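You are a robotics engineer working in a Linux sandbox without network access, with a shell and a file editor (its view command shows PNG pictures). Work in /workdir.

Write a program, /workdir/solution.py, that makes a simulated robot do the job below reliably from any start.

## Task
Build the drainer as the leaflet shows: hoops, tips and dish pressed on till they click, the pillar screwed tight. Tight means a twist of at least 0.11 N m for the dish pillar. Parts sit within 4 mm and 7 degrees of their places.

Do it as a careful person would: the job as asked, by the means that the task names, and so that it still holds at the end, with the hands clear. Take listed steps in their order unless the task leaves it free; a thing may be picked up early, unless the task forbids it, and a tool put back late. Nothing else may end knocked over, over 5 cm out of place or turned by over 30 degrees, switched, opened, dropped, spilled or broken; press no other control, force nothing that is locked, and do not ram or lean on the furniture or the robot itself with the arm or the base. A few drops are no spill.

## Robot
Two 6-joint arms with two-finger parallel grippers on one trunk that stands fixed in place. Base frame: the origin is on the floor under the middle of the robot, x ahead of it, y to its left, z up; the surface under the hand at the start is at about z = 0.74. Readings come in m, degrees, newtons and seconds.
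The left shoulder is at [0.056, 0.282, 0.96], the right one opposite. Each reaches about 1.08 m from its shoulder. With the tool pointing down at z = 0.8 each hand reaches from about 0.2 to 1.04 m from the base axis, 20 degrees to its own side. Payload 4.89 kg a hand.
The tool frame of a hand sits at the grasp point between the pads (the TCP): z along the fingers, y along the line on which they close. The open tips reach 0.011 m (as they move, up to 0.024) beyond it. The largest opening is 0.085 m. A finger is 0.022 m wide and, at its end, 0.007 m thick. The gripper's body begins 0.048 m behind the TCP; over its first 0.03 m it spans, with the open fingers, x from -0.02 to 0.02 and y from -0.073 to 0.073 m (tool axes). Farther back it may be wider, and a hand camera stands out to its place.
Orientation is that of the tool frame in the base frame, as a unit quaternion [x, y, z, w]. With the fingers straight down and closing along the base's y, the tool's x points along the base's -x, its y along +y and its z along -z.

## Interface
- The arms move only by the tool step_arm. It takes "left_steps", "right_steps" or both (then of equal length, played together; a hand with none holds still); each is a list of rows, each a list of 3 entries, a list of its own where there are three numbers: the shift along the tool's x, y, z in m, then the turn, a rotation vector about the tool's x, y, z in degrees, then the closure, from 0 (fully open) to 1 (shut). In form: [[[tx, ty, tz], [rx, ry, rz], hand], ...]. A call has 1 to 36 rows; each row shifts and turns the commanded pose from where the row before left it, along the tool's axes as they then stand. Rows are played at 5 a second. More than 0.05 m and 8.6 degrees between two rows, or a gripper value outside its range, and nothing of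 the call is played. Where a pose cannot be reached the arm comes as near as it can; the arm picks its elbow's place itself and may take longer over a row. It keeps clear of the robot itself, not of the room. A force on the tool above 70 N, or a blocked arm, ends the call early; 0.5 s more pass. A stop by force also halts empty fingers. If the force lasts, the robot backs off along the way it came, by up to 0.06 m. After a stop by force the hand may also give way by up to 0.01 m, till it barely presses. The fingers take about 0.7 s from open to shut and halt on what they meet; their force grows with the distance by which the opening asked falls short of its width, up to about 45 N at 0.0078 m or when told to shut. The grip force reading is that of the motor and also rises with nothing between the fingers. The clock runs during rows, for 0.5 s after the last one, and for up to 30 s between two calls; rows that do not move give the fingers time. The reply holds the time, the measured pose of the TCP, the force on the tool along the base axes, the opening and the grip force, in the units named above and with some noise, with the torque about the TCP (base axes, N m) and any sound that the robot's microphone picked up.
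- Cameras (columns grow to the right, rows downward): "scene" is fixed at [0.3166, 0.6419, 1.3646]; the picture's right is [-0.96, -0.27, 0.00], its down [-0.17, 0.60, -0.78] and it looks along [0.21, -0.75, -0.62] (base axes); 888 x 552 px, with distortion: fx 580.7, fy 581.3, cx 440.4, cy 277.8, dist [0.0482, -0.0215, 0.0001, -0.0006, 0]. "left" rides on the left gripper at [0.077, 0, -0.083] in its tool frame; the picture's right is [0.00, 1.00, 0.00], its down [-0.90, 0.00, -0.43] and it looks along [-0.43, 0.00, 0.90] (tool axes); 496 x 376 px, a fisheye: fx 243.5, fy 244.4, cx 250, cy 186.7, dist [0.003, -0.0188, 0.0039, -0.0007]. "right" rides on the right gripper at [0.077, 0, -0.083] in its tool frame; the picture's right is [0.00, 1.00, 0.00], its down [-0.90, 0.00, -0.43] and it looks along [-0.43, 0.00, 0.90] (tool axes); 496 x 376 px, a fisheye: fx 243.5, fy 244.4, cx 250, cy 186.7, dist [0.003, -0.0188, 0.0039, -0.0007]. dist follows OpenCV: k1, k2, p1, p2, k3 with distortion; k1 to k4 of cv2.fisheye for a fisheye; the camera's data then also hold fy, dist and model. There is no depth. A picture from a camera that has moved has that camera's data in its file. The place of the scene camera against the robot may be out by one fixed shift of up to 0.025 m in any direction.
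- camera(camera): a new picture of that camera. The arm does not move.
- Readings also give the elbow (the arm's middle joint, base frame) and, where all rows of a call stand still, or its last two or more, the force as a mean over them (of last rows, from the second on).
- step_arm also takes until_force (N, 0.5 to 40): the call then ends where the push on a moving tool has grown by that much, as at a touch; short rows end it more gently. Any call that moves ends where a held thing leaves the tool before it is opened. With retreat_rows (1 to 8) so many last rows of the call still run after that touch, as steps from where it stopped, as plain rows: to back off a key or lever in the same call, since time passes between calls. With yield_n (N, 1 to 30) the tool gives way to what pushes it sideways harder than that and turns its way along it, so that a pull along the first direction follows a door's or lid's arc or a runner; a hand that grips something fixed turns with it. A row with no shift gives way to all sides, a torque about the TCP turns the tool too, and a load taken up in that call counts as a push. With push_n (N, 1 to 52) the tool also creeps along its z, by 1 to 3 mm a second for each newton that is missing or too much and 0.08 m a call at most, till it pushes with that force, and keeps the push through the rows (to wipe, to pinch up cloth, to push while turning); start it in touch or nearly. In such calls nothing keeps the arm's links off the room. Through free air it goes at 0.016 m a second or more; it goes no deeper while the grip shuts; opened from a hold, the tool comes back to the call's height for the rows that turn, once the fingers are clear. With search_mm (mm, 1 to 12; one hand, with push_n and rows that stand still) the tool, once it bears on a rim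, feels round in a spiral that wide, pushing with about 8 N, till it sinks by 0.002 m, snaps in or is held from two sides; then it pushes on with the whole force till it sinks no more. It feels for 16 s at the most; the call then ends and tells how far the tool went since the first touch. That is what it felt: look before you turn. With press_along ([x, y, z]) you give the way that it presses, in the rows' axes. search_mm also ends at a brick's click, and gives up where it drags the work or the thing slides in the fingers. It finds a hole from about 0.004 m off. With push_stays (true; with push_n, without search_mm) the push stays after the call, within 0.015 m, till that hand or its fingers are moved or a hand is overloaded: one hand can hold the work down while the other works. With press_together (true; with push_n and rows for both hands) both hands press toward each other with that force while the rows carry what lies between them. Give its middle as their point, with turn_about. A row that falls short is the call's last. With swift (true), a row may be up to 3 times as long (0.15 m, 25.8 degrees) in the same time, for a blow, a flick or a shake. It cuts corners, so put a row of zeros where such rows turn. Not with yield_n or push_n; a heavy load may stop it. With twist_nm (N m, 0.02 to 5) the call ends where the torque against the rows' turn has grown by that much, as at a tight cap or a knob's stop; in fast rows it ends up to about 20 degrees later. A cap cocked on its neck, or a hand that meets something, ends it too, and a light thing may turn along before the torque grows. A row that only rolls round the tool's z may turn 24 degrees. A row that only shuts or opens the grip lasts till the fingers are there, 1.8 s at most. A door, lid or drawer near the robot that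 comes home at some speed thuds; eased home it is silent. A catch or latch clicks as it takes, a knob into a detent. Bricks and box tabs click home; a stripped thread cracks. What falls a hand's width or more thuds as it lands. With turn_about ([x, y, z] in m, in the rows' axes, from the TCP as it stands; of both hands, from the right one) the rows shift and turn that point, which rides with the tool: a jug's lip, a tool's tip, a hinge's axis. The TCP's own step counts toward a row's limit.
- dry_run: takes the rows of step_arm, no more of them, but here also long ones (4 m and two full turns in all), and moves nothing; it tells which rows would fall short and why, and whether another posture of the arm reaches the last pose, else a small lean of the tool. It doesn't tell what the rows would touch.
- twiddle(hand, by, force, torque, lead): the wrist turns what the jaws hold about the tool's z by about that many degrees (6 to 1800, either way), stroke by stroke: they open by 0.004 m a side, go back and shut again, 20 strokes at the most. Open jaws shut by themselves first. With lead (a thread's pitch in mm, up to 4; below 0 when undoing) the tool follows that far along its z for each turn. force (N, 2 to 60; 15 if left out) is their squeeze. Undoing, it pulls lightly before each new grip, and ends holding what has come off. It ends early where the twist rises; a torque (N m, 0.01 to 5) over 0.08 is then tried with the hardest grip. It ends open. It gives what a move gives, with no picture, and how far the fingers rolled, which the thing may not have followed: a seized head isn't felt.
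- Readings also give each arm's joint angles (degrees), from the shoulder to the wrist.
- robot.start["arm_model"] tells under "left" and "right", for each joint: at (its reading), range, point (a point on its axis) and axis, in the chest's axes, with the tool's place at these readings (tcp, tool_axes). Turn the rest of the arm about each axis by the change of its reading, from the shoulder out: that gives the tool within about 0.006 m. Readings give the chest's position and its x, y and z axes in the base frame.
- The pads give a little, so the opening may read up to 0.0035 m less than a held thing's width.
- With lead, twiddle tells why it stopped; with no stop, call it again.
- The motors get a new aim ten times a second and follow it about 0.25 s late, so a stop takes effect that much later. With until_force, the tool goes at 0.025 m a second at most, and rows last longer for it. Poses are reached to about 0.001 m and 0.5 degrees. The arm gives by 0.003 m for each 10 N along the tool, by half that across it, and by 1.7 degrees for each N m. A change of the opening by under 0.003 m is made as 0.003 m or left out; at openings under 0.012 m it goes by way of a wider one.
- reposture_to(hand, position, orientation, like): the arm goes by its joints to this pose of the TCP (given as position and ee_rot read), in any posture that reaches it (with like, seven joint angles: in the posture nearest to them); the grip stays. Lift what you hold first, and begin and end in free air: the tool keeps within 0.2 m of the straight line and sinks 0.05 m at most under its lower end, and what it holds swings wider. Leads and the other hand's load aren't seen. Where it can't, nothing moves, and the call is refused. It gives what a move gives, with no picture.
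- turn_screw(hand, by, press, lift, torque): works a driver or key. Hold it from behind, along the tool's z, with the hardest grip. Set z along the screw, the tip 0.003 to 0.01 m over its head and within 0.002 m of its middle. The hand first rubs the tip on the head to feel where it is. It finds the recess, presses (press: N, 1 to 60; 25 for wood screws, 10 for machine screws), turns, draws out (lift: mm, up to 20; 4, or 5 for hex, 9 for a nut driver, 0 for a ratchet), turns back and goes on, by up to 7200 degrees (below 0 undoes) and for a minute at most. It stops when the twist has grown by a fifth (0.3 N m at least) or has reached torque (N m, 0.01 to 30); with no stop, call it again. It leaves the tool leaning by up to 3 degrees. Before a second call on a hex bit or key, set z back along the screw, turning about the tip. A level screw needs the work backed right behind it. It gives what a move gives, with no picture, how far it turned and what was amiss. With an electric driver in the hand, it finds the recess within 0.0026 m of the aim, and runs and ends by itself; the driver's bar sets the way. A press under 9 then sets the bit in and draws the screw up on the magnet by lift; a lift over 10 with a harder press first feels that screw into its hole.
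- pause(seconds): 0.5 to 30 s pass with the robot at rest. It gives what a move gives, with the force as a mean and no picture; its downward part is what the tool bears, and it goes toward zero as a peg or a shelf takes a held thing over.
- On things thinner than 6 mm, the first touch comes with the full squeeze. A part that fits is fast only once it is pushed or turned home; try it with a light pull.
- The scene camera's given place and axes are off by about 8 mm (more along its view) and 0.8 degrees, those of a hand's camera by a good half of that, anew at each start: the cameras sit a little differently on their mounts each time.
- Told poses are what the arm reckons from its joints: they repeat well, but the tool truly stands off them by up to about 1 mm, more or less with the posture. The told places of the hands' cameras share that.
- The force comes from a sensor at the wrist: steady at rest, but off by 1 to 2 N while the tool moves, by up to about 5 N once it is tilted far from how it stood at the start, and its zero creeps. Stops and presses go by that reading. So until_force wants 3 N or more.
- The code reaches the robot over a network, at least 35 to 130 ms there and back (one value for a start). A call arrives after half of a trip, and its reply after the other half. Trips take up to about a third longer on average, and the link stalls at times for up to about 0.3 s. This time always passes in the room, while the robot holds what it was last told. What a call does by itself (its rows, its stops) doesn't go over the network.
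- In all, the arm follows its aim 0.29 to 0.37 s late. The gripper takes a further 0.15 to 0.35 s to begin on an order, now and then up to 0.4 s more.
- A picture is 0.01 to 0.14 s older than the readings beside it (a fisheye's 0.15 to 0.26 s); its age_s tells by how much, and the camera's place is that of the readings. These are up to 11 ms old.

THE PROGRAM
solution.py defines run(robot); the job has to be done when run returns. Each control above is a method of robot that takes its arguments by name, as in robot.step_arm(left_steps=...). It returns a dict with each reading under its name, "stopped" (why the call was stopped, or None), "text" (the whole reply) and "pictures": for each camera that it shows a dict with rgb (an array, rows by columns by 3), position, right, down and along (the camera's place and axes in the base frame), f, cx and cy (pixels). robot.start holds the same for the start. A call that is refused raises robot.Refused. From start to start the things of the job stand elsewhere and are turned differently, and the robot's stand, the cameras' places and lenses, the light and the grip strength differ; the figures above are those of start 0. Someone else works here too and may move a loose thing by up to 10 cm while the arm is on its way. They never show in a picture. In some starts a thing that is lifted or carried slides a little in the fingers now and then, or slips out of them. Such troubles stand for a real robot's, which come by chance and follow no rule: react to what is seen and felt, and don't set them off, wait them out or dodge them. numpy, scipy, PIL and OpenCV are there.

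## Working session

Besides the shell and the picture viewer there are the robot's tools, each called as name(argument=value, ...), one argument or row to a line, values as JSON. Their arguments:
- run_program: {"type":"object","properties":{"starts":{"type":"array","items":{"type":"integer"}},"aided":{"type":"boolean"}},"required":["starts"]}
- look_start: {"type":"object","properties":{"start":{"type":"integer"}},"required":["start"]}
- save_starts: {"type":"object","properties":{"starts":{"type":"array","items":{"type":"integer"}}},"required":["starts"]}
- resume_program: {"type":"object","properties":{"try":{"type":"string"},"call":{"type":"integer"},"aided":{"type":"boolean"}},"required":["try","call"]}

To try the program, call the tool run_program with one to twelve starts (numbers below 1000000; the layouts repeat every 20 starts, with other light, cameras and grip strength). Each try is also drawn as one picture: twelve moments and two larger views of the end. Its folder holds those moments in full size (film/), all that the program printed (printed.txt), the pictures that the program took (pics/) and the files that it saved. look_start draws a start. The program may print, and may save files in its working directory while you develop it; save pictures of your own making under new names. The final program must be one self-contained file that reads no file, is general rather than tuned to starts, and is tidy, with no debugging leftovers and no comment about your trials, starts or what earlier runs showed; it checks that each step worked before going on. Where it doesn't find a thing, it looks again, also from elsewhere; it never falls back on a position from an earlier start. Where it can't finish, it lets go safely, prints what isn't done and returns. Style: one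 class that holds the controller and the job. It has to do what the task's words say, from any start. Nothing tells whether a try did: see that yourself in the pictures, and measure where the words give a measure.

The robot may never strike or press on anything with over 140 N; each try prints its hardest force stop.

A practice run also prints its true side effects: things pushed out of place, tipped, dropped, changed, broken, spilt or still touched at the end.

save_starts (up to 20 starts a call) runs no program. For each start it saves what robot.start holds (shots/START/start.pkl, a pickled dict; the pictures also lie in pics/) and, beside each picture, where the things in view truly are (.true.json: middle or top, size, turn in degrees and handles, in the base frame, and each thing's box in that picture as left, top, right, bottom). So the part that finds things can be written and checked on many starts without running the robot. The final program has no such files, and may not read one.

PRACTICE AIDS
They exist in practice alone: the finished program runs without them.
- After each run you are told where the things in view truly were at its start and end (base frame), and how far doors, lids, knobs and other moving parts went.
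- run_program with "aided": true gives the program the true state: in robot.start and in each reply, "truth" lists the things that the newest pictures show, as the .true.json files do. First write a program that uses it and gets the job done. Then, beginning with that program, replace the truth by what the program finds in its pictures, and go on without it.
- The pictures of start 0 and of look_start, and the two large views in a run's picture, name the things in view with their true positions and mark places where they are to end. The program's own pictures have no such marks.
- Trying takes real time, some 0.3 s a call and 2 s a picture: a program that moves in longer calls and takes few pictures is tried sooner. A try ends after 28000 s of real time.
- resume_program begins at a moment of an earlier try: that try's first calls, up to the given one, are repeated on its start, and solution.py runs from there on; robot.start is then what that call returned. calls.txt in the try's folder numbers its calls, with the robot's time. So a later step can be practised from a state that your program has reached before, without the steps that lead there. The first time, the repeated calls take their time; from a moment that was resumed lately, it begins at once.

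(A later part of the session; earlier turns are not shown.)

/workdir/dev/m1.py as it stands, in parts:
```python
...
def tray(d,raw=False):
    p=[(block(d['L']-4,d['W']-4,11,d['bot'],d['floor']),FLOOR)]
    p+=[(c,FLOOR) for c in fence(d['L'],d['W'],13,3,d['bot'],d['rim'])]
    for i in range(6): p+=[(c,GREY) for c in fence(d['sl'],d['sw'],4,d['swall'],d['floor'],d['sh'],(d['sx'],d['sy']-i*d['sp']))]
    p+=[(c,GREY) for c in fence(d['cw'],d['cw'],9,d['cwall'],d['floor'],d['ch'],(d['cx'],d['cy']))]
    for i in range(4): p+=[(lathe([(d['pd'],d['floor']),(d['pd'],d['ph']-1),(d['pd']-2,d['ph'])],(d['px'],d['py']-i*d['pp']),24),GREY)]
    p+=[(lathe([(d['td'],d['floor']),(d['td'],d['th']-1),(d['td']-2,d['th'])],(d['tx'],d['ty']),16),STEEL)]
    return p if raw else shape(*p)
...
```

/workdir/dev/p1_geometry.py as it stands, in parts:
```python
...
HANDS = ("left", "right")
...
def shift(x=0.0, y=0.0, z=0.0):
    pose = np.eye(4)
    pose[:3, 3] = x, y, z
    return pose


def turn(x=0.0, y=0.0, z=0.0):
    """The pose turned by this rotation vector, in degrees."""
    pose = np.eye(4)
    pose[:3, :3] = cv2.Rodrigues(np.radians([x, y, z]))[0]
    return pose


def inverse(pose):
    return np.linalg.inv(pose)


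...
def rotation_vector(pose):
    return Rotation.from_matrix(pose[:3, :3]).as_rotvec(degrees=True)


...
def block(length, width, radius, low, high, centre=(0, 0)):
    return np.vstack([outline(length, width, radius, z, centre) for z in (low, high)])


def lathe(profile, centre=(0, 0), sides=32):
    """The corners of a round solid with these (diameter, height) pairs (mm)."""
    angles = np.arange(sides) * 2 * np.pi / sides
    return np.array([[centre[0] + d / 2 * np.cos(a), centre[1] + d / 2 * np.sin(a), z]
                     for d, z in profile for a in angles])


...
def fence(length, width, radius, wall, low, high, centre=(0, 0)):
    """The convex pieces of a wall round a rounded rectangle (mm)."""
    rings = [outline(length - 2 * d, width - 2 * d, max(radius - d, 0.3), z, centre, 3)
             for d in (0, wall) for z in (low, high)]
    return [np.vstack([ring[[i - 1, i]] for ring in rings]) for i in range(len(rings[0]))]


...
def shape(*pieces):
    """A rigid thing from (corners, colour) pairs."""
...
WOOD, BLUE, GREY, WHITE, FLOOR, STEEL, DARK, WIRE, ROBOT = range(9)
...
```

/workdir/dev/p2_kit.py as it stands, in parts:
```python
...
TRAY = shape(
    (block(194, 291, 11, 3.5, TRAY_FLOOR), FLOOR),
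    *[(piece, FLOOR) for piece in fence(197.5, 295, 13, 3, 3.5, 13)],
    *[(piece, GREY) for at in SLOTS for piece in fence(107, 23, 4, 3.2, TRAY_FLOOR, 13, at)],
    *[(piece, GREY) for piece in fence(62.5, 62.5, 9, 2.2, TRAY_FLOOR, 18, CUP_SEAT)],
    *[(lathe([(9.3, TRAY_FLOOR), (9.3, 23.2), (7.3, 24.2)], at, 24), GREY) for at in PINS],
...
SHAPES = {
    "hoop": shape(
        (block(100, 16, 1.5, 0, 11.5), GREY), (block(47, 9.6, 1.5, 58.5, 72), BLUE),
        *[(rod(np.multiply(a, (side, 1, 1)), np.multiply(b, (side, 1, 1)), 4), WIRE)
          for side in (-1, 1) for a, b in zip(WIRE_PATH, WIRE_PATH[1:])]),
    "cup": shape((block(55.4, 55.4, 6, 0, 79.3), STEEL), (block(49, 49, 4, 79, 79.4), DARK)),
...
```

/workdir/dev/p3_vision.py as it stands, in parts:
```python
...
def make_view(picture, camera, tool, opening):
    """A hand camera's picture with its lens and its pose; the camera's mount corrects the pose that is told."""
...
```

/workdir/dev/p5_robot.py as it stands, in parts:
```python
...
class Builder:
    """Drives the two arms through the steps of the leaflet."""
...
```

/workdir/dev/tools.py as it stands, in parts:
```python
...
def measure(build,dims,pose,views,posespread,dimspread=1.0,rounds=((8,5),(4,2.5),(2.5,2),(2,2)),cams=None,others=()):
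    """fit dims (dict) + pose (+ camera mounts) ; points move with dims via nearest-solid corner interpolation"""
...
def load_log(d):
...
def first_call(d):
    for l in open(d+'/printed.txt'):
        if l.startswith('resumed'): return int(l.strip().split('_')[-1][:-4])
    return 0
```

View /workdir/v/s.png

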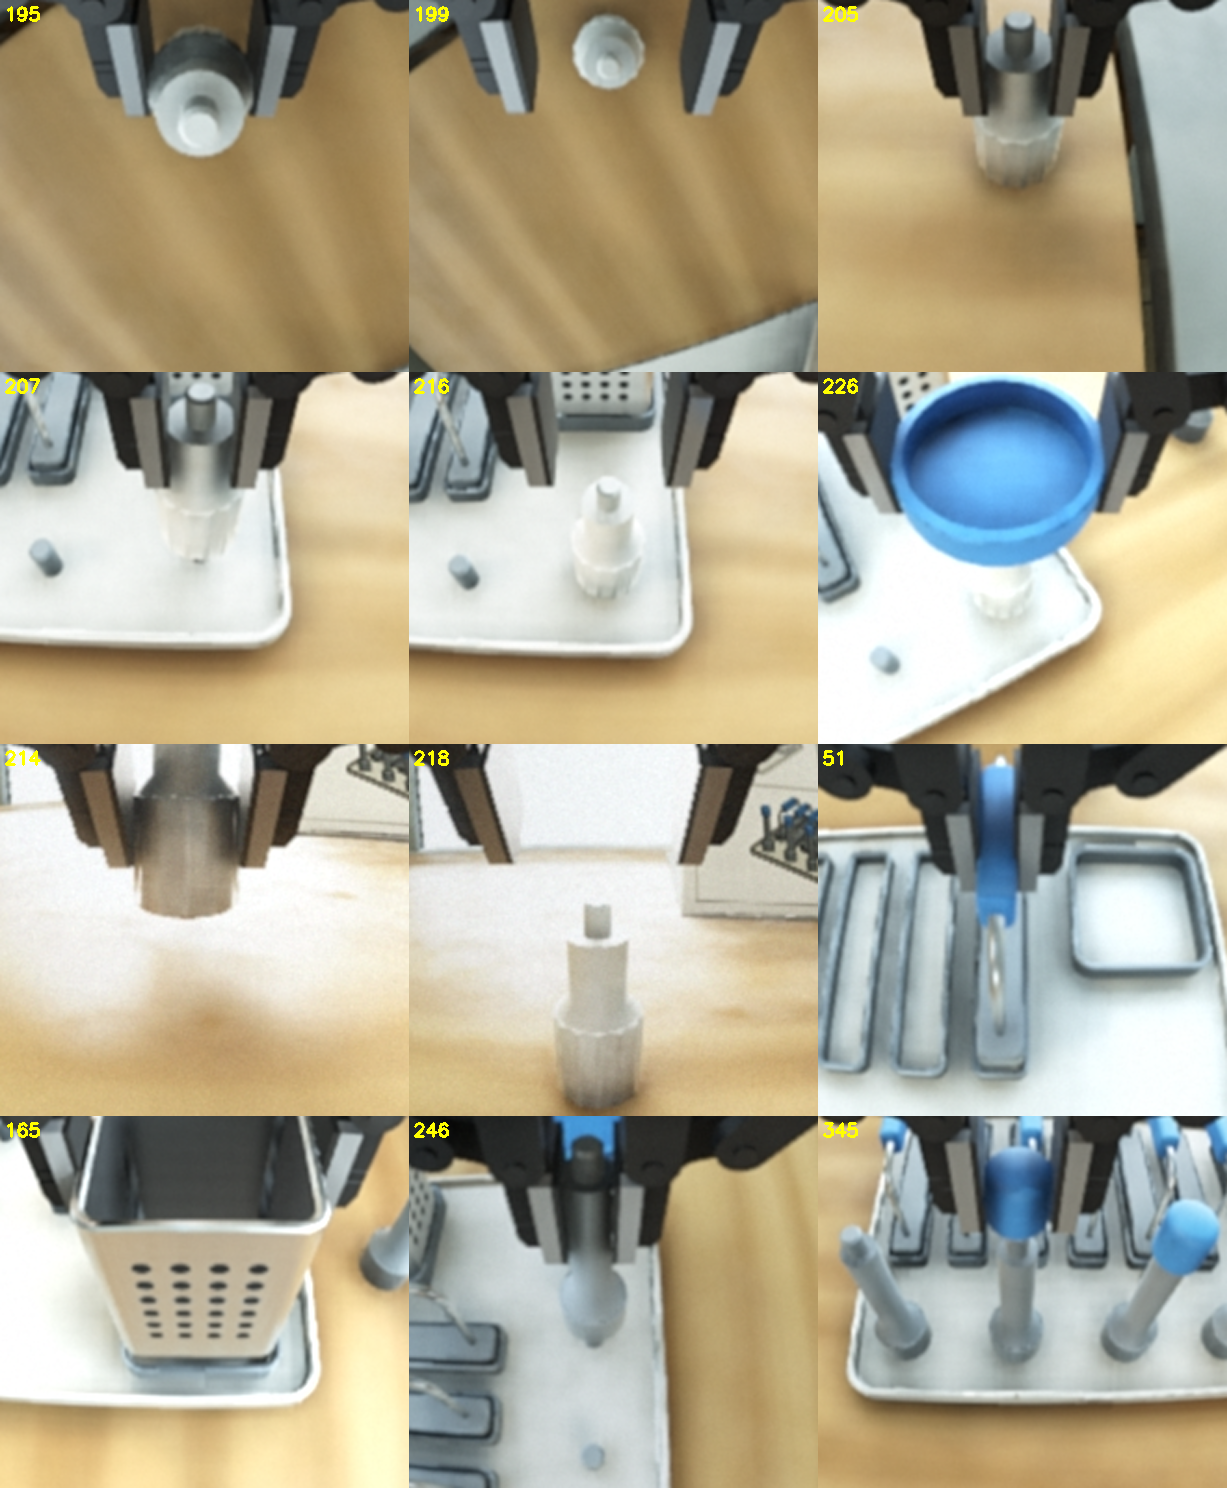

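```bash
cd /workdir && cat > dev/calls.py <<'EOF'
exec(open('/workdir/dev/tools.py').read())
np.set_printoptions(suppress=True,linewidth=200)
d='/workdir/'+sys.argv[1]; start,log=load_log(d); a,b=map(int,sys.argv[2:4]); first=first_call(d)
def tool(r,h):
    T=shift(*r[h+'_position']); T[:3,:3]=Rotation.from_quat(r[h+'_ee_rot']).as_matrix(); return T
last=start
for n,(nm,k,r) in enumerate(log,1+first):
    if nm=='camera': 
        if a<=n<=b: print(n,'cam')
        continue
    if a<=n<=b:
        h=k.get('hand') or ('left' if 'left_steps' in k else 'right'); A=tool(last,h); M=A.copy(); c=0
        for t,w,c in k.get(h+'_steps',[]): M=M@shift(*t)@turn(*w)
        T=tool(r,h)
        print(n,h[0],len(k.get(h+'_steps',[])),{x:y for x,y in k.items() if 'steps' not in x},'dt %.1f'%(r['time_s']-last['time_s']),'cmd',((M-A)[:3,3]*1e3).round(1),'got',((T-A)[:3,3]*1e3).round(1),rotation_vector(T@inverse(M)).round(1),'F',r[h+'_force'],'T',r[h+'_wrist_torque'],'w %.1f'%(r[h+'_gripper_width']*1e3),r[h+'_grip_force'],(r['stopped'] or '')[15:50])
    last=r
EOF
python dev/calls.py runs/005_start3 146 172; python dev/calls.py runs/005_start7 208 235; python - <<'EOF'
exec(open('/workdir/dev/tools.py').read())
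s,log=load_log('/workdir/runs/005_start7')
print([l for l in log[212][2]['text'].split('\n') if not l.startswith(('left','chest'))]); print(log[212][2]['stopped'], [k for k in log[212][2] if not k.startswith(('left','right','chest'))]); print([k for k in log[56][2] if not k.startswith(('left','right','chest'))],log[56][2].get('heard'))
EOF
```

```text
146 l 20 {} dt 4.8 cmd [ -11.9 -141.9   27.7] got [ -11.6 -141.6   27.9] [-0.  -0.2  0.3] F [-0.7, 0.4, -0.3] T [-0.07, -0.06, 0.04] w 10.0 42.6 
147 cam
148 l 3 {} dt 1.4 cmd [ 0.6 -0.3 -8.2] got [ 0.  -0.3 -8.5] [ 0.  -0.  -0.3] F [-0.4, 0.4, -0.5] T [-0.05, -0.05, 0.03] w 10.0 43.0 
149 l 3 {} dt 1.3 cmd [0.6 0.  0.3] got [0.8 0.  0.7] [-0.1  0.   0.3] F [-0.6, 0.4, -0.8] T [-0.04, -0.08, 0.02] w 10.0 43.0 
150 l 3 {} dt 1.3 cmd [-0.2  0.  -0.4] got [ 0.2  0.1 -1.2] [-0.1  0.   0.3] F [-1.0, 0.5, -0.9] T [-0.07, -0.12, 0.02] w 10.0 43.1 
151 l 4 {'until_force': 5} dt 1.2 cmd [ -0.4  -0.1 -14.2] got [ 0.1 -0.2 -4.7] [-0.1  0.  -0.3] F [-0.4, 0.6, -0.7] T [-0.07, -0.04, 0.02] w 10.0 42.9 3 (left hand): the force on the too
152 l 5 {'push_n': 10, 'search_mm': 3} dt 17.3 cmd [0. 0. 0.] got [-4.2  0.5 -5.7] [-0.7  0.7 -1.3] F [4.2, -5.0, 7.5] T [-0.37, -0.23, 0.45] w 10.0 42.3 
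153 l 8 {'push_n': 15} dt 2.3 cmd [0. 0. 0.] got [-0.1  0.3 -0.1] [0.  0.1 0.7] F [3.0, -3.6, 14.1] T [-0.2, -0.2, 0.11] w 10.0 42.2 
154 l 8 {'push_n': 30} dt 2.3 cmd [0. 0. 0.] got [ 0.5 -1.1 -1.1] [ 0.2  0.2 -0. ] F [1.8, -5.6, 28.1] T [-0.11, 0.13, 0.16] w 10.0 43.0 
155 l 8 {'push_n': 48} dt 2.3 cmd [0. 0. 0.] got [ 0.1  0.1 -1. ] [-0.1 -0.5  0. ] F [-2.9, -3.9, 46.9] T [-0.11, 0.09, 0.15] w 10.0 42.5 
156 l 1 {} dt 2.1 cmd [0. 0. 0.] got [ 0.  -0.1  0. ] [0.1 0.  0.1] F [0.3, 0.6, -0.4] T [-0.07, 0.07, 0.02] w 19.2 0.0 
157 l 3 {} dt 1.2 cmd [ 0.   0.  32.8] got [-2.3  1.9 10.6] [ 0.7  0.9 -0.5] F [-0.2, 0.4, -0.6] T [-0.07, -0.01, 0.02] w 19.2 0.0 
158 l 3 {} dt 1.3 cmd [ 2.3 -1.9 22.2] got [ 2.1 -1.8 21.9] [-0.  0. -0.] F [0.0, 0.6, -0.2] T [-0.07, 0.01, 0.01] w 19.2 0.2 
159 cam
160 l 7 {} dt 2.3 cmd [ -0.    0.1 195.1] got [ -0.3   0.9 195.4] [ 0.  0. -0.] F [0.3, 0.7, -0.5] T [-0.11, 0.04, 0.01] w 19.2 0.0 
161 l 14 {} dt 3.5 cmd [-266.6  427.7   -0.3] got [-267.   427.    -2.2] [-0.2 -0.1  0.3] F [-0.3, 0.3, -0.3] T [-0.04, -0.05, 0.02] w 85.2 0.0 
162 r 19 {} dt 4.5 cmd [ 340.1  351.6 -203.8] got [ 339.9  352.2 -203.7] [ 0.1 -0.1  0.2] F [-0.4, -0.2, -0.2] T [0.01, -0.07, 0.02] w 69.2 0.2 
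163 cam
164 r 8 {'until_force': 6} dt 2.4 cmd [ -1.    1.1 -33.2] got [ -1.    1.  -32.4] [ 0.  -0.2 -0.2] F [-0.5, -0.3, 0.5] T [0.02, -0.07, 0.04] w 69.2 0.1 
165 r 1 {} dt 1.5 cmd [0. 0. 0.] got [0.1 0.  0.1] [-0.1  0.1  0. ] F [-0.6, -0.4, 0.7] T [0.02, -0.11, 0.02] w 56.0 38.0 
166 cam
167 r 11 {} dt 3.0 cmd [-49.9 150.5  30.6] got [-50.4 150.8  30.5] [0.3 0.3 0.2] F [-0.8, -0.5, -0.7] T [0.05, -0.12, 0.03] w 56.0 37.8 
168 cam
169 r 3 {} dt 1.4 cmd [-1.1  0.  -8.3] got [-0.7 -0.3 -8.1] [-0.3  0.  -0.1] F [-0.2, -0.4, -0.7] T [0.03, -0.02, 0.02] w 56.0 37.4 
170 r 3 {} dt 1.3 cmd [-0.4  0.3 -0.2] got [-0.1  0.8 -0.4] [ 0.1 -0.4 -0.1] F [-0.7, -0.6, -0.2] T [0.06, -0.1, 0.03] w 56.0 37.7 
171 r 3 {} dt 1.3 cmd [-0.3 -0.5  0.2] got [-1.  -1.   0.6] [ 0.3  0.  -0. ] F [-1.0, 0.1, -0.4] T [-0.03, -0.13, 0.02] w 56.0 38.0 
172 r 5 {'until_force': 5} dt 1.3 cmd [  0.7   0.5 -17.4] got [ 0.6  0.2 -4.9] [-0.2  0.  -0.1] F [0.6, -0.6, -0.6] T [0.04, -0.14, 0.03] w 56.0 37.7 4 (right hand): the force on the to
208 r 3 {} dt 1.6 cmd [-1.2 -0.8 -8.8] got [-0.4 -1.2 -8.8] [-0.2 -0.2  0. ] F [-0.3, 0.8, 0.7] T [-0.12, -0.05, -0.01] w 18.0 42.6 
209 r 3 {} dt 1.4 cmd [-0.8  0.4  0. ] got [-1.1  1.  -0.1] [-0.2 -0.1  0. ] F [0.0, 0.4, 0.4] T [-0.05, -0.01, 0.0] w 18.0 42.5 
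210 r 3 {} dt 1.4 cmd [ 0.3 -0.6  0.1] got [ 0.5 -1.   0.1] [ 0.3 -0.   0. ] F [0.0, 0.4, 0.1] T [-0.05, 0.0, -0.01] w 18.0 42.9 
211 r 5 {'until_force': 5} dt 1.6 cmd [ -0.2   0.4 -19.4] got [  0.1   0.3 -11.1] [ 0.4 -0.1  0. ] F [0.4, 0.5, 1.2] T [-0.05, -0.02, 0.0] w 18.0 42.2 5 (right hand): the force on the to
212 r 0 {'hand': 'right', 'by': 1080, 'force': 25, 'torque': 0.16, 'lead': 1.5} dt 66.4 cmd [0. 0. 0.] got [ 0.5 -0.1 -5.4] [  -0.7   -0.6 -149.4] F [-0.3, 0.4, 0.4] T [-0.04, -0.03, -0.01] w 27.3 0.1 
213 r 0 {'hand': 'right', 'by': 1080, 'force': 25, 'torque': 0.16, 'lead': 1.5} dt 22.6 cmd [0. 0. 0.] got [ 0.3 -0.1  0. ] [  1.    1.1 149.7] F [0.0, 0.6, 0.7] T [-0.09, -0.01, -0.01] w 26.4 0.2 e wrist rose to the torque asked fo
214 r 1 {} dt 1.2 cmd [0. 0. 0.] got [0. 0. 0.] [-0.  0. -0.] F [-0.1, 0.7, 0.8] T [-0.08, -0.02, -0.01] w 30.4 0.0 
215 r 3 {} dt 1.4 cmd [-0.  0. 39.] got [-0.1  0.2 39.3] [-0.  0. -0.] F [-0.2, 0.6, 0.6] T [-0.08, -0.03, -0.01] w 30.4 0.1 
216 cam
217 r 7 {} dt 2.6 cmd [ -0.   -0.2 200.8] got [  0.    0.  200.5] [-0.  0. -0.] F [0.0, 1.0, 0.1] T [-0.14, 0.0, -0.01] w 30.4 0.0 
218 r 11 {} dt 3.0 cmd [-123.4 -340.3    0.3] got [-123.1 -340.6    1. ] [-0.1  0.  -0. ] F [0.0, 0.9, 0.7] T [-0.12, 0.01, -0.01] w 84.9 0.0 
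219 l 29 {} dt 6.6 cmd [ -11.3 -889.1 -253.9] got [ -11.1 -889.6 -252. ] [-0.1 -0.1  0.2] F [-0.2, -0.9, 0.5] T [0.11, -0.02, 0.02] w 70.7 0.1 
220 cam
221 l 3 {} dt 1.6 cmd [ 0.5  0.9 -1.9] got [ 0.8  1.  -2.2] [ 0.2 -0.2 -0.3] F [-0.3, -1.3, 0.6] T [0.17, -0.04, 0.01] w 70.7 0.0 
222 l 7 {'until_force': 6} dt 2.2 cmd [ -0.2  -0.1 -26.2] got [ -0.7  -0.7 -25.9] [-0.1  0.3  0.1] F [-0.4, -1.3, 0.5] T [0.18, -0.06, 0.01] w 70.7 0.1 
223 l 1 {} dt 2.1 cmd [0. 0. 0.] got [0.  0.  0.1] [ 0. -0. -0.] F [-0.3, -1.4, 1.1] T [0.2, -0.06, 0.01] w 55.5 46.0 
224 cam
225 l 12 {} dt 3.4 cmd [133.7  69.4  86. ] got [133.9  69.5  85.3] [ 0.1  0.  -0.3] F [0.0, -0.7, 0.0] T [0.09, 0.0, 0.02] w 55.5 46.6 
226 cam
227 l 3 {} dt 1.7 cmd [ 0.4 -0.5 -6.8] got [ 0.2 -0.6 -7.1] [-0.3  0.1  0.2] F [-0.2, -1.0, 0.4] T [0.12, -0.01, 0.02] w 55.5 46.2 
228 l 3 {} dt 1.4 cmd [0.2 0.1 0.3] got [0.5 0.9 0.9] [-0.  -0.3 -0.1] F [-0.2, -1.2, 0.3] T [0.16, -0.03, 0.01] w 55.5 46.0 
229 l 3 {} dt 1.4 cmd [-0.3 -0.8 -0.6] got [-0.1 -1.2 -1.3] [-0.  -0.3 -0.1] F [0.2, -0.7, 0.5] T [0.08, 0.02, 0.0] w 55.5 46.1 
230 l 5 {'until_force': 5} dt 1.6 cmd [ -0.2   0.4 -16. ] got [ 0.   0.2 -7.2] [-0.   0.2 -0.1] F [-0.1, -1.2, -0.6] T [0.17, -0.02, 0.0] w 55.5 46.3 5 (left hand): the force on the too
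231 l 8 {'push_n': 15} dt 2.4 cmd [0. 0. 0.] got [ 0.3  0.  -6.6] [ 0.1 -0.   0. ] F [-2.5, 2.3, 14.1] T [0.31, 0.07, 0.02] w 55.5 46.4 
232 l 8 {'push_n': 30} dt 2.4 cmd [0. 0. 0.] got [ 0.1  0.  -0.2] [-0.2 -0.2  0. ] F [-5.4, 6.6, 29.0] T [0.31, 0.12, 0.02] w 55.5 46.7 
233 l 8 {'push_n': 48} dt 2.4 cmd [0. 0. 0.] got [  1.7  -1.1 -11.7] [-0.3 -0.4 -0. ] F [-2.1, 7.1, 39.4] T [0.24, 0.01, -0.04] w 55.5 46.1 
234 l 1 {} dt 2.2 cmd [0. 0. 0.] got [ 0.   0.  -0.1] [-0.  -0.1  0. ] F [0.1, -0.8, 1.1] T [0.11, 0.02, 0.03] w 70.7 0.0 
235 l 3 {} dt 1.4 cmd [ 0.   0.  25.9] got [-2.   0.5  5.1] [ 0.3  0.6 -0.1] F [0.0, -1.1, 0.2] T [0.14, 0.0, 0.0] w 70.7 0.0 
['time_s: 490.8', 'right_position: [0.5235, -0.2399, 0.8099]', 'right_ee_rot: [-0.015, 1.0, -0.001, -0.003]', 'right_force: [0.0, 0.6, 0.7]', 'right_mean force: [-0.27, 0.72, 0.66]', 'right_wrist_torque: [-0.09, -0.01, -0.01]', 'right_gripper_width: 0.0264', 'right_grip_force: 0.2', 'right_joint angles: [5.7, 19.1, 0.0, 122.9, 141.6, 90.1, 4.0]', 'right_elbow: [0.1982, -0.3991, 1.3622]', 'fingers rolled: 18.0', 'strokes: 2', 'stopped: the twist at the wrist rose to the torque asked for']
the twist at the wrist rose to the torque asked for ['stopped', 'text', 'time_s', 'fingers rolled', 'strokes', 'pictures']
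['stopped', 'text', 'time_s', 'heard', 'pictures'] snap
```

```bash
cd /workdir && cat > dev/m4.py <<'EOF'
exec(open('/workdir/dev/tools.py').read())
np.set_printoptions(suppress=True,linewidth=220)
def build(d,raw=False):
    P=[(block(194,291,11,3.5,8),FLOOR),*[(p,FLOOR) for p in fence(d['L'],d['W'],13,3,3.5,d['rim'])],
      *[(p,GREY) for i in range(6) for p in fence(d['sl'],d['sw'],4,d['swall'],8,d['sh'],(d['sx'],d['sy']-33*i))],
      *[(p,GREY) for p in fence(d['cl'],d['cl'],d['cr'],d['cwall'],8,d['ch'],(d['cx'],d['cy']))],
      *[(lathe([(d['pd'],8),(d['pd'],d['ph']-1),(d['pd']-2,d['ph'])],(d['px'],d['py']-56*i),24),GREY) for i in range(4)],
      (lathe([(7,8),(7,d['th']-1),(5,d['th'])],(d['tx'],d['ty']),16),STEEL)]
    return P if raw else shape(*P)
R=[]
for i in (1,3,7,13):
    d=f'/workdir/runs/005_start{i}'; b=load_state(d,0); V=log_views(d,b)
    for h in HANDS:
        vs=[v for v in V if v.hand==h and abs(v.tool[2,3]-.9)<.005][:5]
        dims=dict(L=197.5,W=295,rim=13,sl=107,sw=23,swall=3.2,sh=14,sx=28.1,sy=121.9,cl=62.5,cr=9,cwall=2.2,ch=18,cx=49.6,cy=-104.6,pd=9.3,ph=24.2,px=-66,py=117.8,th=20.4,tx=-60.3,ty=-112.2)
        import io,contextlib
        with contextlib.redirect_stdout(io.StringIO()): measure(build,dims,b.tray.pose,vs,[.002,.002,0,0,0,.5],1.0,((4,2.5),(2.5,2),(2,2)))
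        R.append(list(dims.values()))
R=np.array(R)
for k,m,s in zip(dims,R.mean(0),R.std(0)): print(k,'%.2f±%.2f'%(m,s),end='  ')
EOF
cat >> dev/tools.py <<'EOF'
class _U(pickle.Unpickler):
    def persistent_load(s, k): return TRAY if k == 'tray' else SHAPES[k]
def states(d): return sorted(int(p.split('_')[-1][:-4]) for p in glob.glob(d+'/state_*.pkl'))
def load_state(d,n):
    n=max([m for m in states(d) if m<=n] or states(d)[:1]); b=Builder.__new__(Builder); b.__dict__.update(_U(open(d+f'/state_{n}.pkl','rb')).load()); b.n=n; return b
def log_views(d,b,lo=0,hi=10**6):
    start,log=load_log(d); last=start; V=[]
    for n,(nm,k,r) in enumerate(log,1+first_call(d)):
        if nm!='camera': last=r if 'time_s' in r else last; continue
        if not lo<=n<=hi or k['camera']=='scene': continue
        h=k['camera']; p=r['pictures'][h]; v=make_view(p,b.cameras[h],shift(*last[h+'_position']),last[h+'_gripper_width']); v.rgb=p['rgb']; v.hand=v.cam=h; v.n=n; V.append(v)
    return V
EOF
python dev/m4.py
```

```text
L 197.80±0.26  W 295.34±0.23  rim 12.43±0.11  sl 107.07±0.25  sw 23.20±0.15  swall 3.35±0.13  sh 10.52±0.72  sx 28.38±0.19  sy 121.95±0.11  cl 63.44±0.19  cr 9.32±0.41  cwall 3.40±0.17  ch 14.02±0.79  cx 50.36±0.19  cy -105.30±0.16  pd 8.85±0.18  ph 23.06±0.27  px -65.92±0.19  py 118.01±0.04  th 20.11±0.36  tx -60.17±0.25  ty -111.91±0.26  
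```

```bash
cd /workdir; ls; ls dev runs; wc -l dev/p*.py dev/rec.py; cat dev/mk.sh; cat dev/p1_geometry.py dev/p2_kit.py
```

```text
__pycache__
dev
pics
runs
shots
solution.py
start0
v
dev:
ba.py
base.py
cal0.pkl
cal4.pkl
calls.py
e1.py
e2.py
e3.py
geo0.py
m1.py
m2.py
m3.py
m4.py
mk.sh
p1_geometry.py
p2_kit.py
p3_vision.py
p4_room.py
p5_robot.py
parts4.pkl
rec.py
show.py
t1.py
t2.py
t3.py
t4.py
t5.py
t6.py
t7.py
t8.py
tools.py

runs:
002_start0
003_start0
004_start1
004_start10
004_start13
004_start18
004_start3
004_start4
004_start7
004_start8
005_start1
005_start13
005_start3
005_start7
  196 dev/p1_geometry.py
   63 dev/p2_kit.py
  374 dev/p3_vision.py
  139 dev/p4_room.py
  379 dev/p5_robot.py
   52 dev/rec.py
 1203 total
#!/bin/bash
# mk.sh dev|final [extra files]
cd /workdir/dev
if [ "$1" = final ]; then cat p1_geometry.py p2_kit.py p3_vision.py p4_room.py p5_robot.py | grep -v '#dev$' > ../solution.py
else shift; cat p1_geometry.py p2_kit.py p3_vision.py p4_room.py p5_robot.py rec.py "$@" > ../solution.py; fi
python -m py_compile ../solution.py && wc -l ../solution.py
from types import SimpleNamespace as Record

import cv2
import numpy as np
from scipy import ndimage
from scipy.spatial import ConvexHull, cKDTree
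from scipy.spatial.transform import Rotation

MM = 0.001
TABLE = 0.74
UP = np.array([0.0, 0.0, 1.0])
HANDS = ("left", "right")


# ---------------------------------------------------------------- poses (4 x 4 matrices)

def shift(x=0.0, y=0.0, z=0.0):
    pose = np.eye(4)
    pose[:3, 3] = x, y, z
    return pose


def turn(x=0.0, y=0.0, z=0.0):
    """The pose turned by this rotation vector, in degrees."""
    pose = np.eye(4)
    pose[:3, :3] = cv2.Rodrigues(np.radians([x, y, z]))[0]
    return pose


def inverse(pose):
    return np.linalg.inv(pose)


def apply(pose, points):
    return np.asarray(points) @ pose[:3, :3].T + pose[:3, 3]


def nudged(pose, step):
    """The pose shifted by step[:3] and turned about its origin by step[3:], in the outer axes."""
    out = turn(*step[3:]) @ pose
    out[:3, 3] = pose[:3, 3] + step[:3]
    return out


def about(point, pose):
    """The same turn, but about this point."""
    return shift(*point) @ pose @ shift(*-np.asarray(point))


def upright(pose):
    return pose[2, 2] > 0.9


def rotation_vector(pose):
    return Rotation.from_matrix(pose[:3, :3]).as_rotvec(degrees=True)


def gap(a, b):
    """Distance and angle between two poses."""
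    return np.linalg.norm(a[:3, 3] - b[:3, 3]), np.linalg.norm(rotation_vector(inverse(a) @ b))


def heading(vector):
    return np.degrees(np.arctan2(vector[1], vector[0]))


def wrapped(angle, period=360.0):
    return (angle + period / 2) % period - period / 2


def unit(vectors):
    return vectors / (np.linalg.norm(vectors, axis=-1, keepdims=True) + 1e-12)


def pointing_down(x, y, z, yaw=0.0):
    """Tool pose with the fingers down; at yaw 0 they close along y, the camera toward the robot."""
    return shift(x, y, z) @ turn(z=yaw) @ turn(y=180)


# ---------------------------------------------------------------- shapes made of convex solids

def outline(length, width, radius, z, centre=(0, 0), corner=4):
    """A rounded rectangle at height z (mm)."""
    points = []
    for quarter, (sx, sy) in enumerate([(1, 1), (-1, 1), (-1, -1), (1, -1)]):
        for angle in np.radians(90 * quarter + np.linspace(0, 90, corner)):
            points.append([centre[0] + sx * (length / 2 - radius) + radius * np.cos(angle),
                           centre[1] + sy * (width / 2 - radius) + radius * np.sin(angle), z])
    return np.array(points)


def block(length, width, radius, low, high, centre=(0, 0)):
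    return np.vstack([outline(length, width, radius, z, centre) for z in (low, high)])


def lathe(profile, centre=(0, 0), sides=32):
    """The corners of a round solid with these (diameter, height) pairs (mm)."""
    angles = np.arange(sides) * 2 * np.pi / sides
    return np.array([[centre[0] + d / 2 * np.cos(a), centre[1] + d / 2 * np.sin(a), z]
                     for d, z in profile for a in angles])


def rod(start, end, diameter):
    start, way = np.array(start, float), np.subtract(end, start)
    swing = Rotation.align_vectors([way], [UP])[0]
    return start + swing.apply(lathe([(diameter, 0), (diameter, np.linalg.norm(way))], sides=8))


def fence(length, width, radius, wall, low, high, centre=(0, 0)):
    """The convex pieces of a wall round a rounded rectangle (mm)."""
    rings = [outline(length - 2 * d, width - 2 * d, max(radius - d, 0.3), z, centre, 3)
             for d in (0, wall) for z in (low, high)]
    return [np.vstack([ring[[i - 1, i]] for ring in rings]) for i in range(len(rings[0]))]


def solid(corners, colour):
    """A convex solid from its corners in mm: its faces, and points spread along its edges."""
    corners = np.asarray(corners, float) * MM
    hull = ConvexHull(corners)
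    normals = hull.equations[:, :3]
    edges = []
    for face, (triangle, others) in enumerate(zip(hull.simplices, hull.neighbors)):
        for k, other in enumerate(others):
            if other > face and normals[face] @ normals[other] < 1 - 1e-7:
                a, b = corners[np.delete(triangle, k)]
                length = np.linalg.norm(b - a)
                count = int(np.ceil(length / (2.5 * MM + length / 40)))
                edges += [np.r_[a + (b - a) * (i + 0.5) / count, (b - a) / length,
                                normals[face], normals[other], length / count] for i in range(count)]
    middle = (corners.min(0) + corners.max(0)) / 2
    return Record(corners=corners, colour=colour, edges=np.array(edges), middle=middle,
                  faces=np.unique(hull.equations.round(8), axis=0),
                  radius=np.linalg.norm(corners - middle, axis=1).max())


def shape(*pieces):
    """A rigid thing from (corners, colour) pairs."""
    solids = [solid(*piece) for piece in pieces]
    corners = np.vstack([s.corners for s in solids])
    middle = (corners.min(0) + corners.max(0)) / 2
    return Record(solids=solids, corners=corners, middle=middle,
                  radius=np.linalg.norm(corners - middle, axis=1).max(),
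                  middles=np.array([s.middle for s in solids]), radii=np.array([s.radius for s in solids]),
                  edges=np.vstack([s.edges for s in solids]),
                  colours=np.concatenate([[s.colour] * len(s.edges) for s in solids]))


def cast(origin, rays, things):
    """Distance to, and colour of, what each unit ray meets first among the (shape, pose) pairs."""
    depth, colour = np.full(len(rays), np.inf), np.full(len(rays), WOOD)
    for body, pose in things:
        start, ways = apply(inverse(pose), origin), rays @ pose[:3, :3]
        to = body.middle - start
        near = np.flatnonzero(to @ to - np.maximum(ways @ to, 0) ** 2 < body.radius ** 2)
        if not len(near):
            continue
        to = body.middles - start
        passes = ((to ** 2).sum(1) - body.radii ** 2)[:, None] < np.maximum(to @ ways[near].T, 0) ** 2
        for k in np.flatnonzero(passes.any(1)):
            piece, which = body.solids[k], near[passes[k]]
            slope = ways[which] @ piece.faces[:, :3].T + 1e-12
            reach = -(piece.faces[:, :3] @ start + piece.faces[:, 3]) / slope
            enter = np.where(slope < 0, reach, -np.inf).max(1)
            leave = np.where(slope > 0, reach, np.inf).min(1)
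            hit = (enter < leave) & (enter > 0) & (enter < depth[which])
            depth[which[hit]], colour[which[hit]] = enter[hit], piece.colour
    return depth, colour


WOOD, BLUE, GREY, WHITE, FLOOR, STEEL, DARK, WIRE, ROBOT = range(9)
FULLY_OPEN = 0.0853


def finger_reach(opening):
    """How far the finger tips reach beyond the TCP at this opening."""
    return np.sqrt(0.0575 ** 2 - (opening / 2 - 0.0057) ** 2) - 0.033


def gripper_pieces(opening, margin=0.0):
    """The corners (mm, tool frame) of the convex pieces of a gripper, grown by a margin in mm."""
    face, tip = opening / 2 / MM, finger_reach(opening) / MM
    swing = 0.8 * (1 - opening / FULLY_OPEN)
    knuckle = 30.6 + 31.5 * np.cos(swing) + 3.8 * np.sin(swing), -83.5 + 31.5 * np.sin(swing) - 3.8 * np.cos(swing)
    sections = [
        (11, [(face, tip), (face + 7.5, tip), (face + 14, tip - 19), (face + 14, tip - 40), (face, tip - 40)]),
        (14, [(face + 2, tip - 38), (face + 14, tip - 36), (face + 30, tip - 44), (knuckle[0] + 7, knuckle[1]),
              (knuckle[0], knuckle[1] - 7), (30, -90), (face + 2, tip - 50)]),
        (19.5, [(face + 1.5, tip - 41), (face + 8, tip - 38), (face + 14, tip - 44), (19, -82), (7, -74)])]
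    pieces = [np.array([[x, side * y, z] for x in (-half, half) for y, z in section])
              for half, section in sections for side in (-1, 1)]
    pieces += [block(62, 84, 14, -100, -59), lathe([(78, -85), (84, -200)], sides=12),
               block(26, 34, 2, -118, -72, (-47, 0))]
    if margin:
        cube = margin * np.array([[x, y, z] for x in (-1, 1) for y in (-1, 1) for z in (-1, 1)])
        pieces = [(piece[:, None] + cube).reshape(-1, 3) for piece in pieces]
    return pieces


# ---------------------------------------------------------------- the kit (mm; origins at the foot, z up)

TRAY_FLOOR = 8.0
SLOTS = [(28.1, 121.9 - 33 * i) for i in range(6)]
PINS = [(-66.0, 117.8 - 56 * i) for i in range(4)]
CUP_SEAT = (49.2, -104.3)
STUD = (-60.3, -112.2)

TRAY = shape(
    (block(194, 291, 11, 3.5, TRAY_FLOOR), FLOOR),
    *[(piece, FLOOR) for piece in fence(197.5, 295, 13, 3, 3.5, 13)],
    *[(piece, GREY) for at in SLOTS for piece in fence(107, 23, 4, 3.2, TRAY_FLOOR, 13, at)],
    *[(piece, GREY) for piece in fence(62.5, 62.5, 9, 2.2, TRAY_FLOOR, 18, CUP_SEAT)],
    *[(lathe([(9.3, TRAY_FLOOR), (9.3, 23.2), (7.3, 24.2)], at, 24), GREY) for at in PINS],
    (lathe([(7, TRAY_FLOOR), (7, 19.4), (5, 20.4)], STUD, 16), STEEL))

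WIRE_PATH = [(42, 0, 11), (42, 0, 54), (39, 0, 62), (32, 0, 66), (23, 0, 66)]
SHAPES = {
    "hoop": shape(
        (block(100, 16, 1.5, 0, 11.5), GREY), (block(47, 9.6, 1.5, 58.5, 72), BLUE),
        *[(rod(np.multiply(a, (side, 1, 1)), np.multiply(b, (side, 1, 1)), 4), WIRE)
          for side in (-1, 1) for a, b in zip(WIRE_PATH, WIRE_PATH[1:])]),
    "cup": shape((block(55.4, 55.4, 6, 0, 79.3), STEEL), (block(49, 49, 4, 79, 79.4), DARK)),
    "divider": shape(
        (block(47.6, 47.6, 4, 0, 4), BLUE), (block(47.6, 3, 0.3, 4, 73.5), BLUE), (block(3, 47.6, 0.3, 4, 73.5), BLUE),
        (lathe([(6, 73.5), (6, 79.7)], sides=12), BLUE), (lathe([(15.6, 79.7), (15.6, 92.5), (13.6, 93.5)]), BLUE)),
    "pillar": shape(
        (lathe([(29.4, 0), (29.4, 28.6), (18.9, 35)]), WHITE), (lathe([(18.9, 35), (18.9, 54.8)]), WHITE),
        (lathe([(8.6, 54.8), (8.6, 63.7), (7, 64.5)]), WHITE)),
    "dish": shape(
        (lathe([(27.6, 0), (27.6, 10)]), BLUE), (lathe([(27.6, 10), (56.8, 14.4), (56.8, 27.4), (55.4, 28.1)]), BLUE)),
    "peg": shape(
        (lathe([(25.4, 0), (25.4, 17.5), (14.6, 22.6)]), GREY), (lathe([(14.6, 22.6), (14, 84.5)]), GREY),
        (lathe([(8.4, 84.5), (8.4, 93.7), (7, 94.4)]), GREY)),
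    "tip": shape((lathe([(18.8, 0), (18.8, 17), (16.4, 19.6), (10, 20.6)]), BLUE)),
}


def part_kind(name, count, symmetry, width, hold, play, convincing, falls, waist=(0, 0)):
    """What is known of a kind of part.

    symmetry: the turn that leaves it alike (0 if round); width and hold: its width where the fingers take it,
    and the height of their tips; play: the gap to each finger on the way in; convincing: the least agreement
    with the pictures; falls: the turns that lay it down; waist: height and width at which it is taken lying."""
    body, fallen = SHAPES[name], []
    for fall in falls:
        pose = turn(*fall) @ shift(*-body.middle)
        fallen.append(shift(z=-apply(pose, body.corners)[:, 2].min()) @ pose)
    return name, Record(shape=body, count=count, symmetry=symmetry, width=width * MM, hold=hold * MM, play=play * MM,
                        height=body.corners[:, 2].max(), convincing=convincing, fallen=fallen,
                        waist=np.multiply(waist, MM))


KINDS = dict([
    part_kind("hoop", 6, 180, 9.6, 52, 5, 0.5, [(93, 0, 0)]),
    part_kind("cup", 1, 90, 55.4, 55, 7, 0.5, [(0, 90, 0)], (45, 55.4)),
    part_kind("divider", 1, 90, 15.6, 77, 6, 0.55, [(0, 90, 0)], (86, 15.6)),
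    part_kind("pillar", 1, 0, 18.9, 37, 6, 0.6, [(0, 90, 0)], (19, 29.4)),
    part_kind("dish", 1, 0, 56.8, 10, 7, 0.62, [(0, 180, 0)]),
    part_kind("peg", 4, 0, 14.2, 57, 7, 0.5, [(0, 95, 0)], (42, 14.4)),
    part_kind("tip", 4, 0, 18.8, 3.5, 6, 0.65, [(0, 90, 0)], (11, 18.8))])
```

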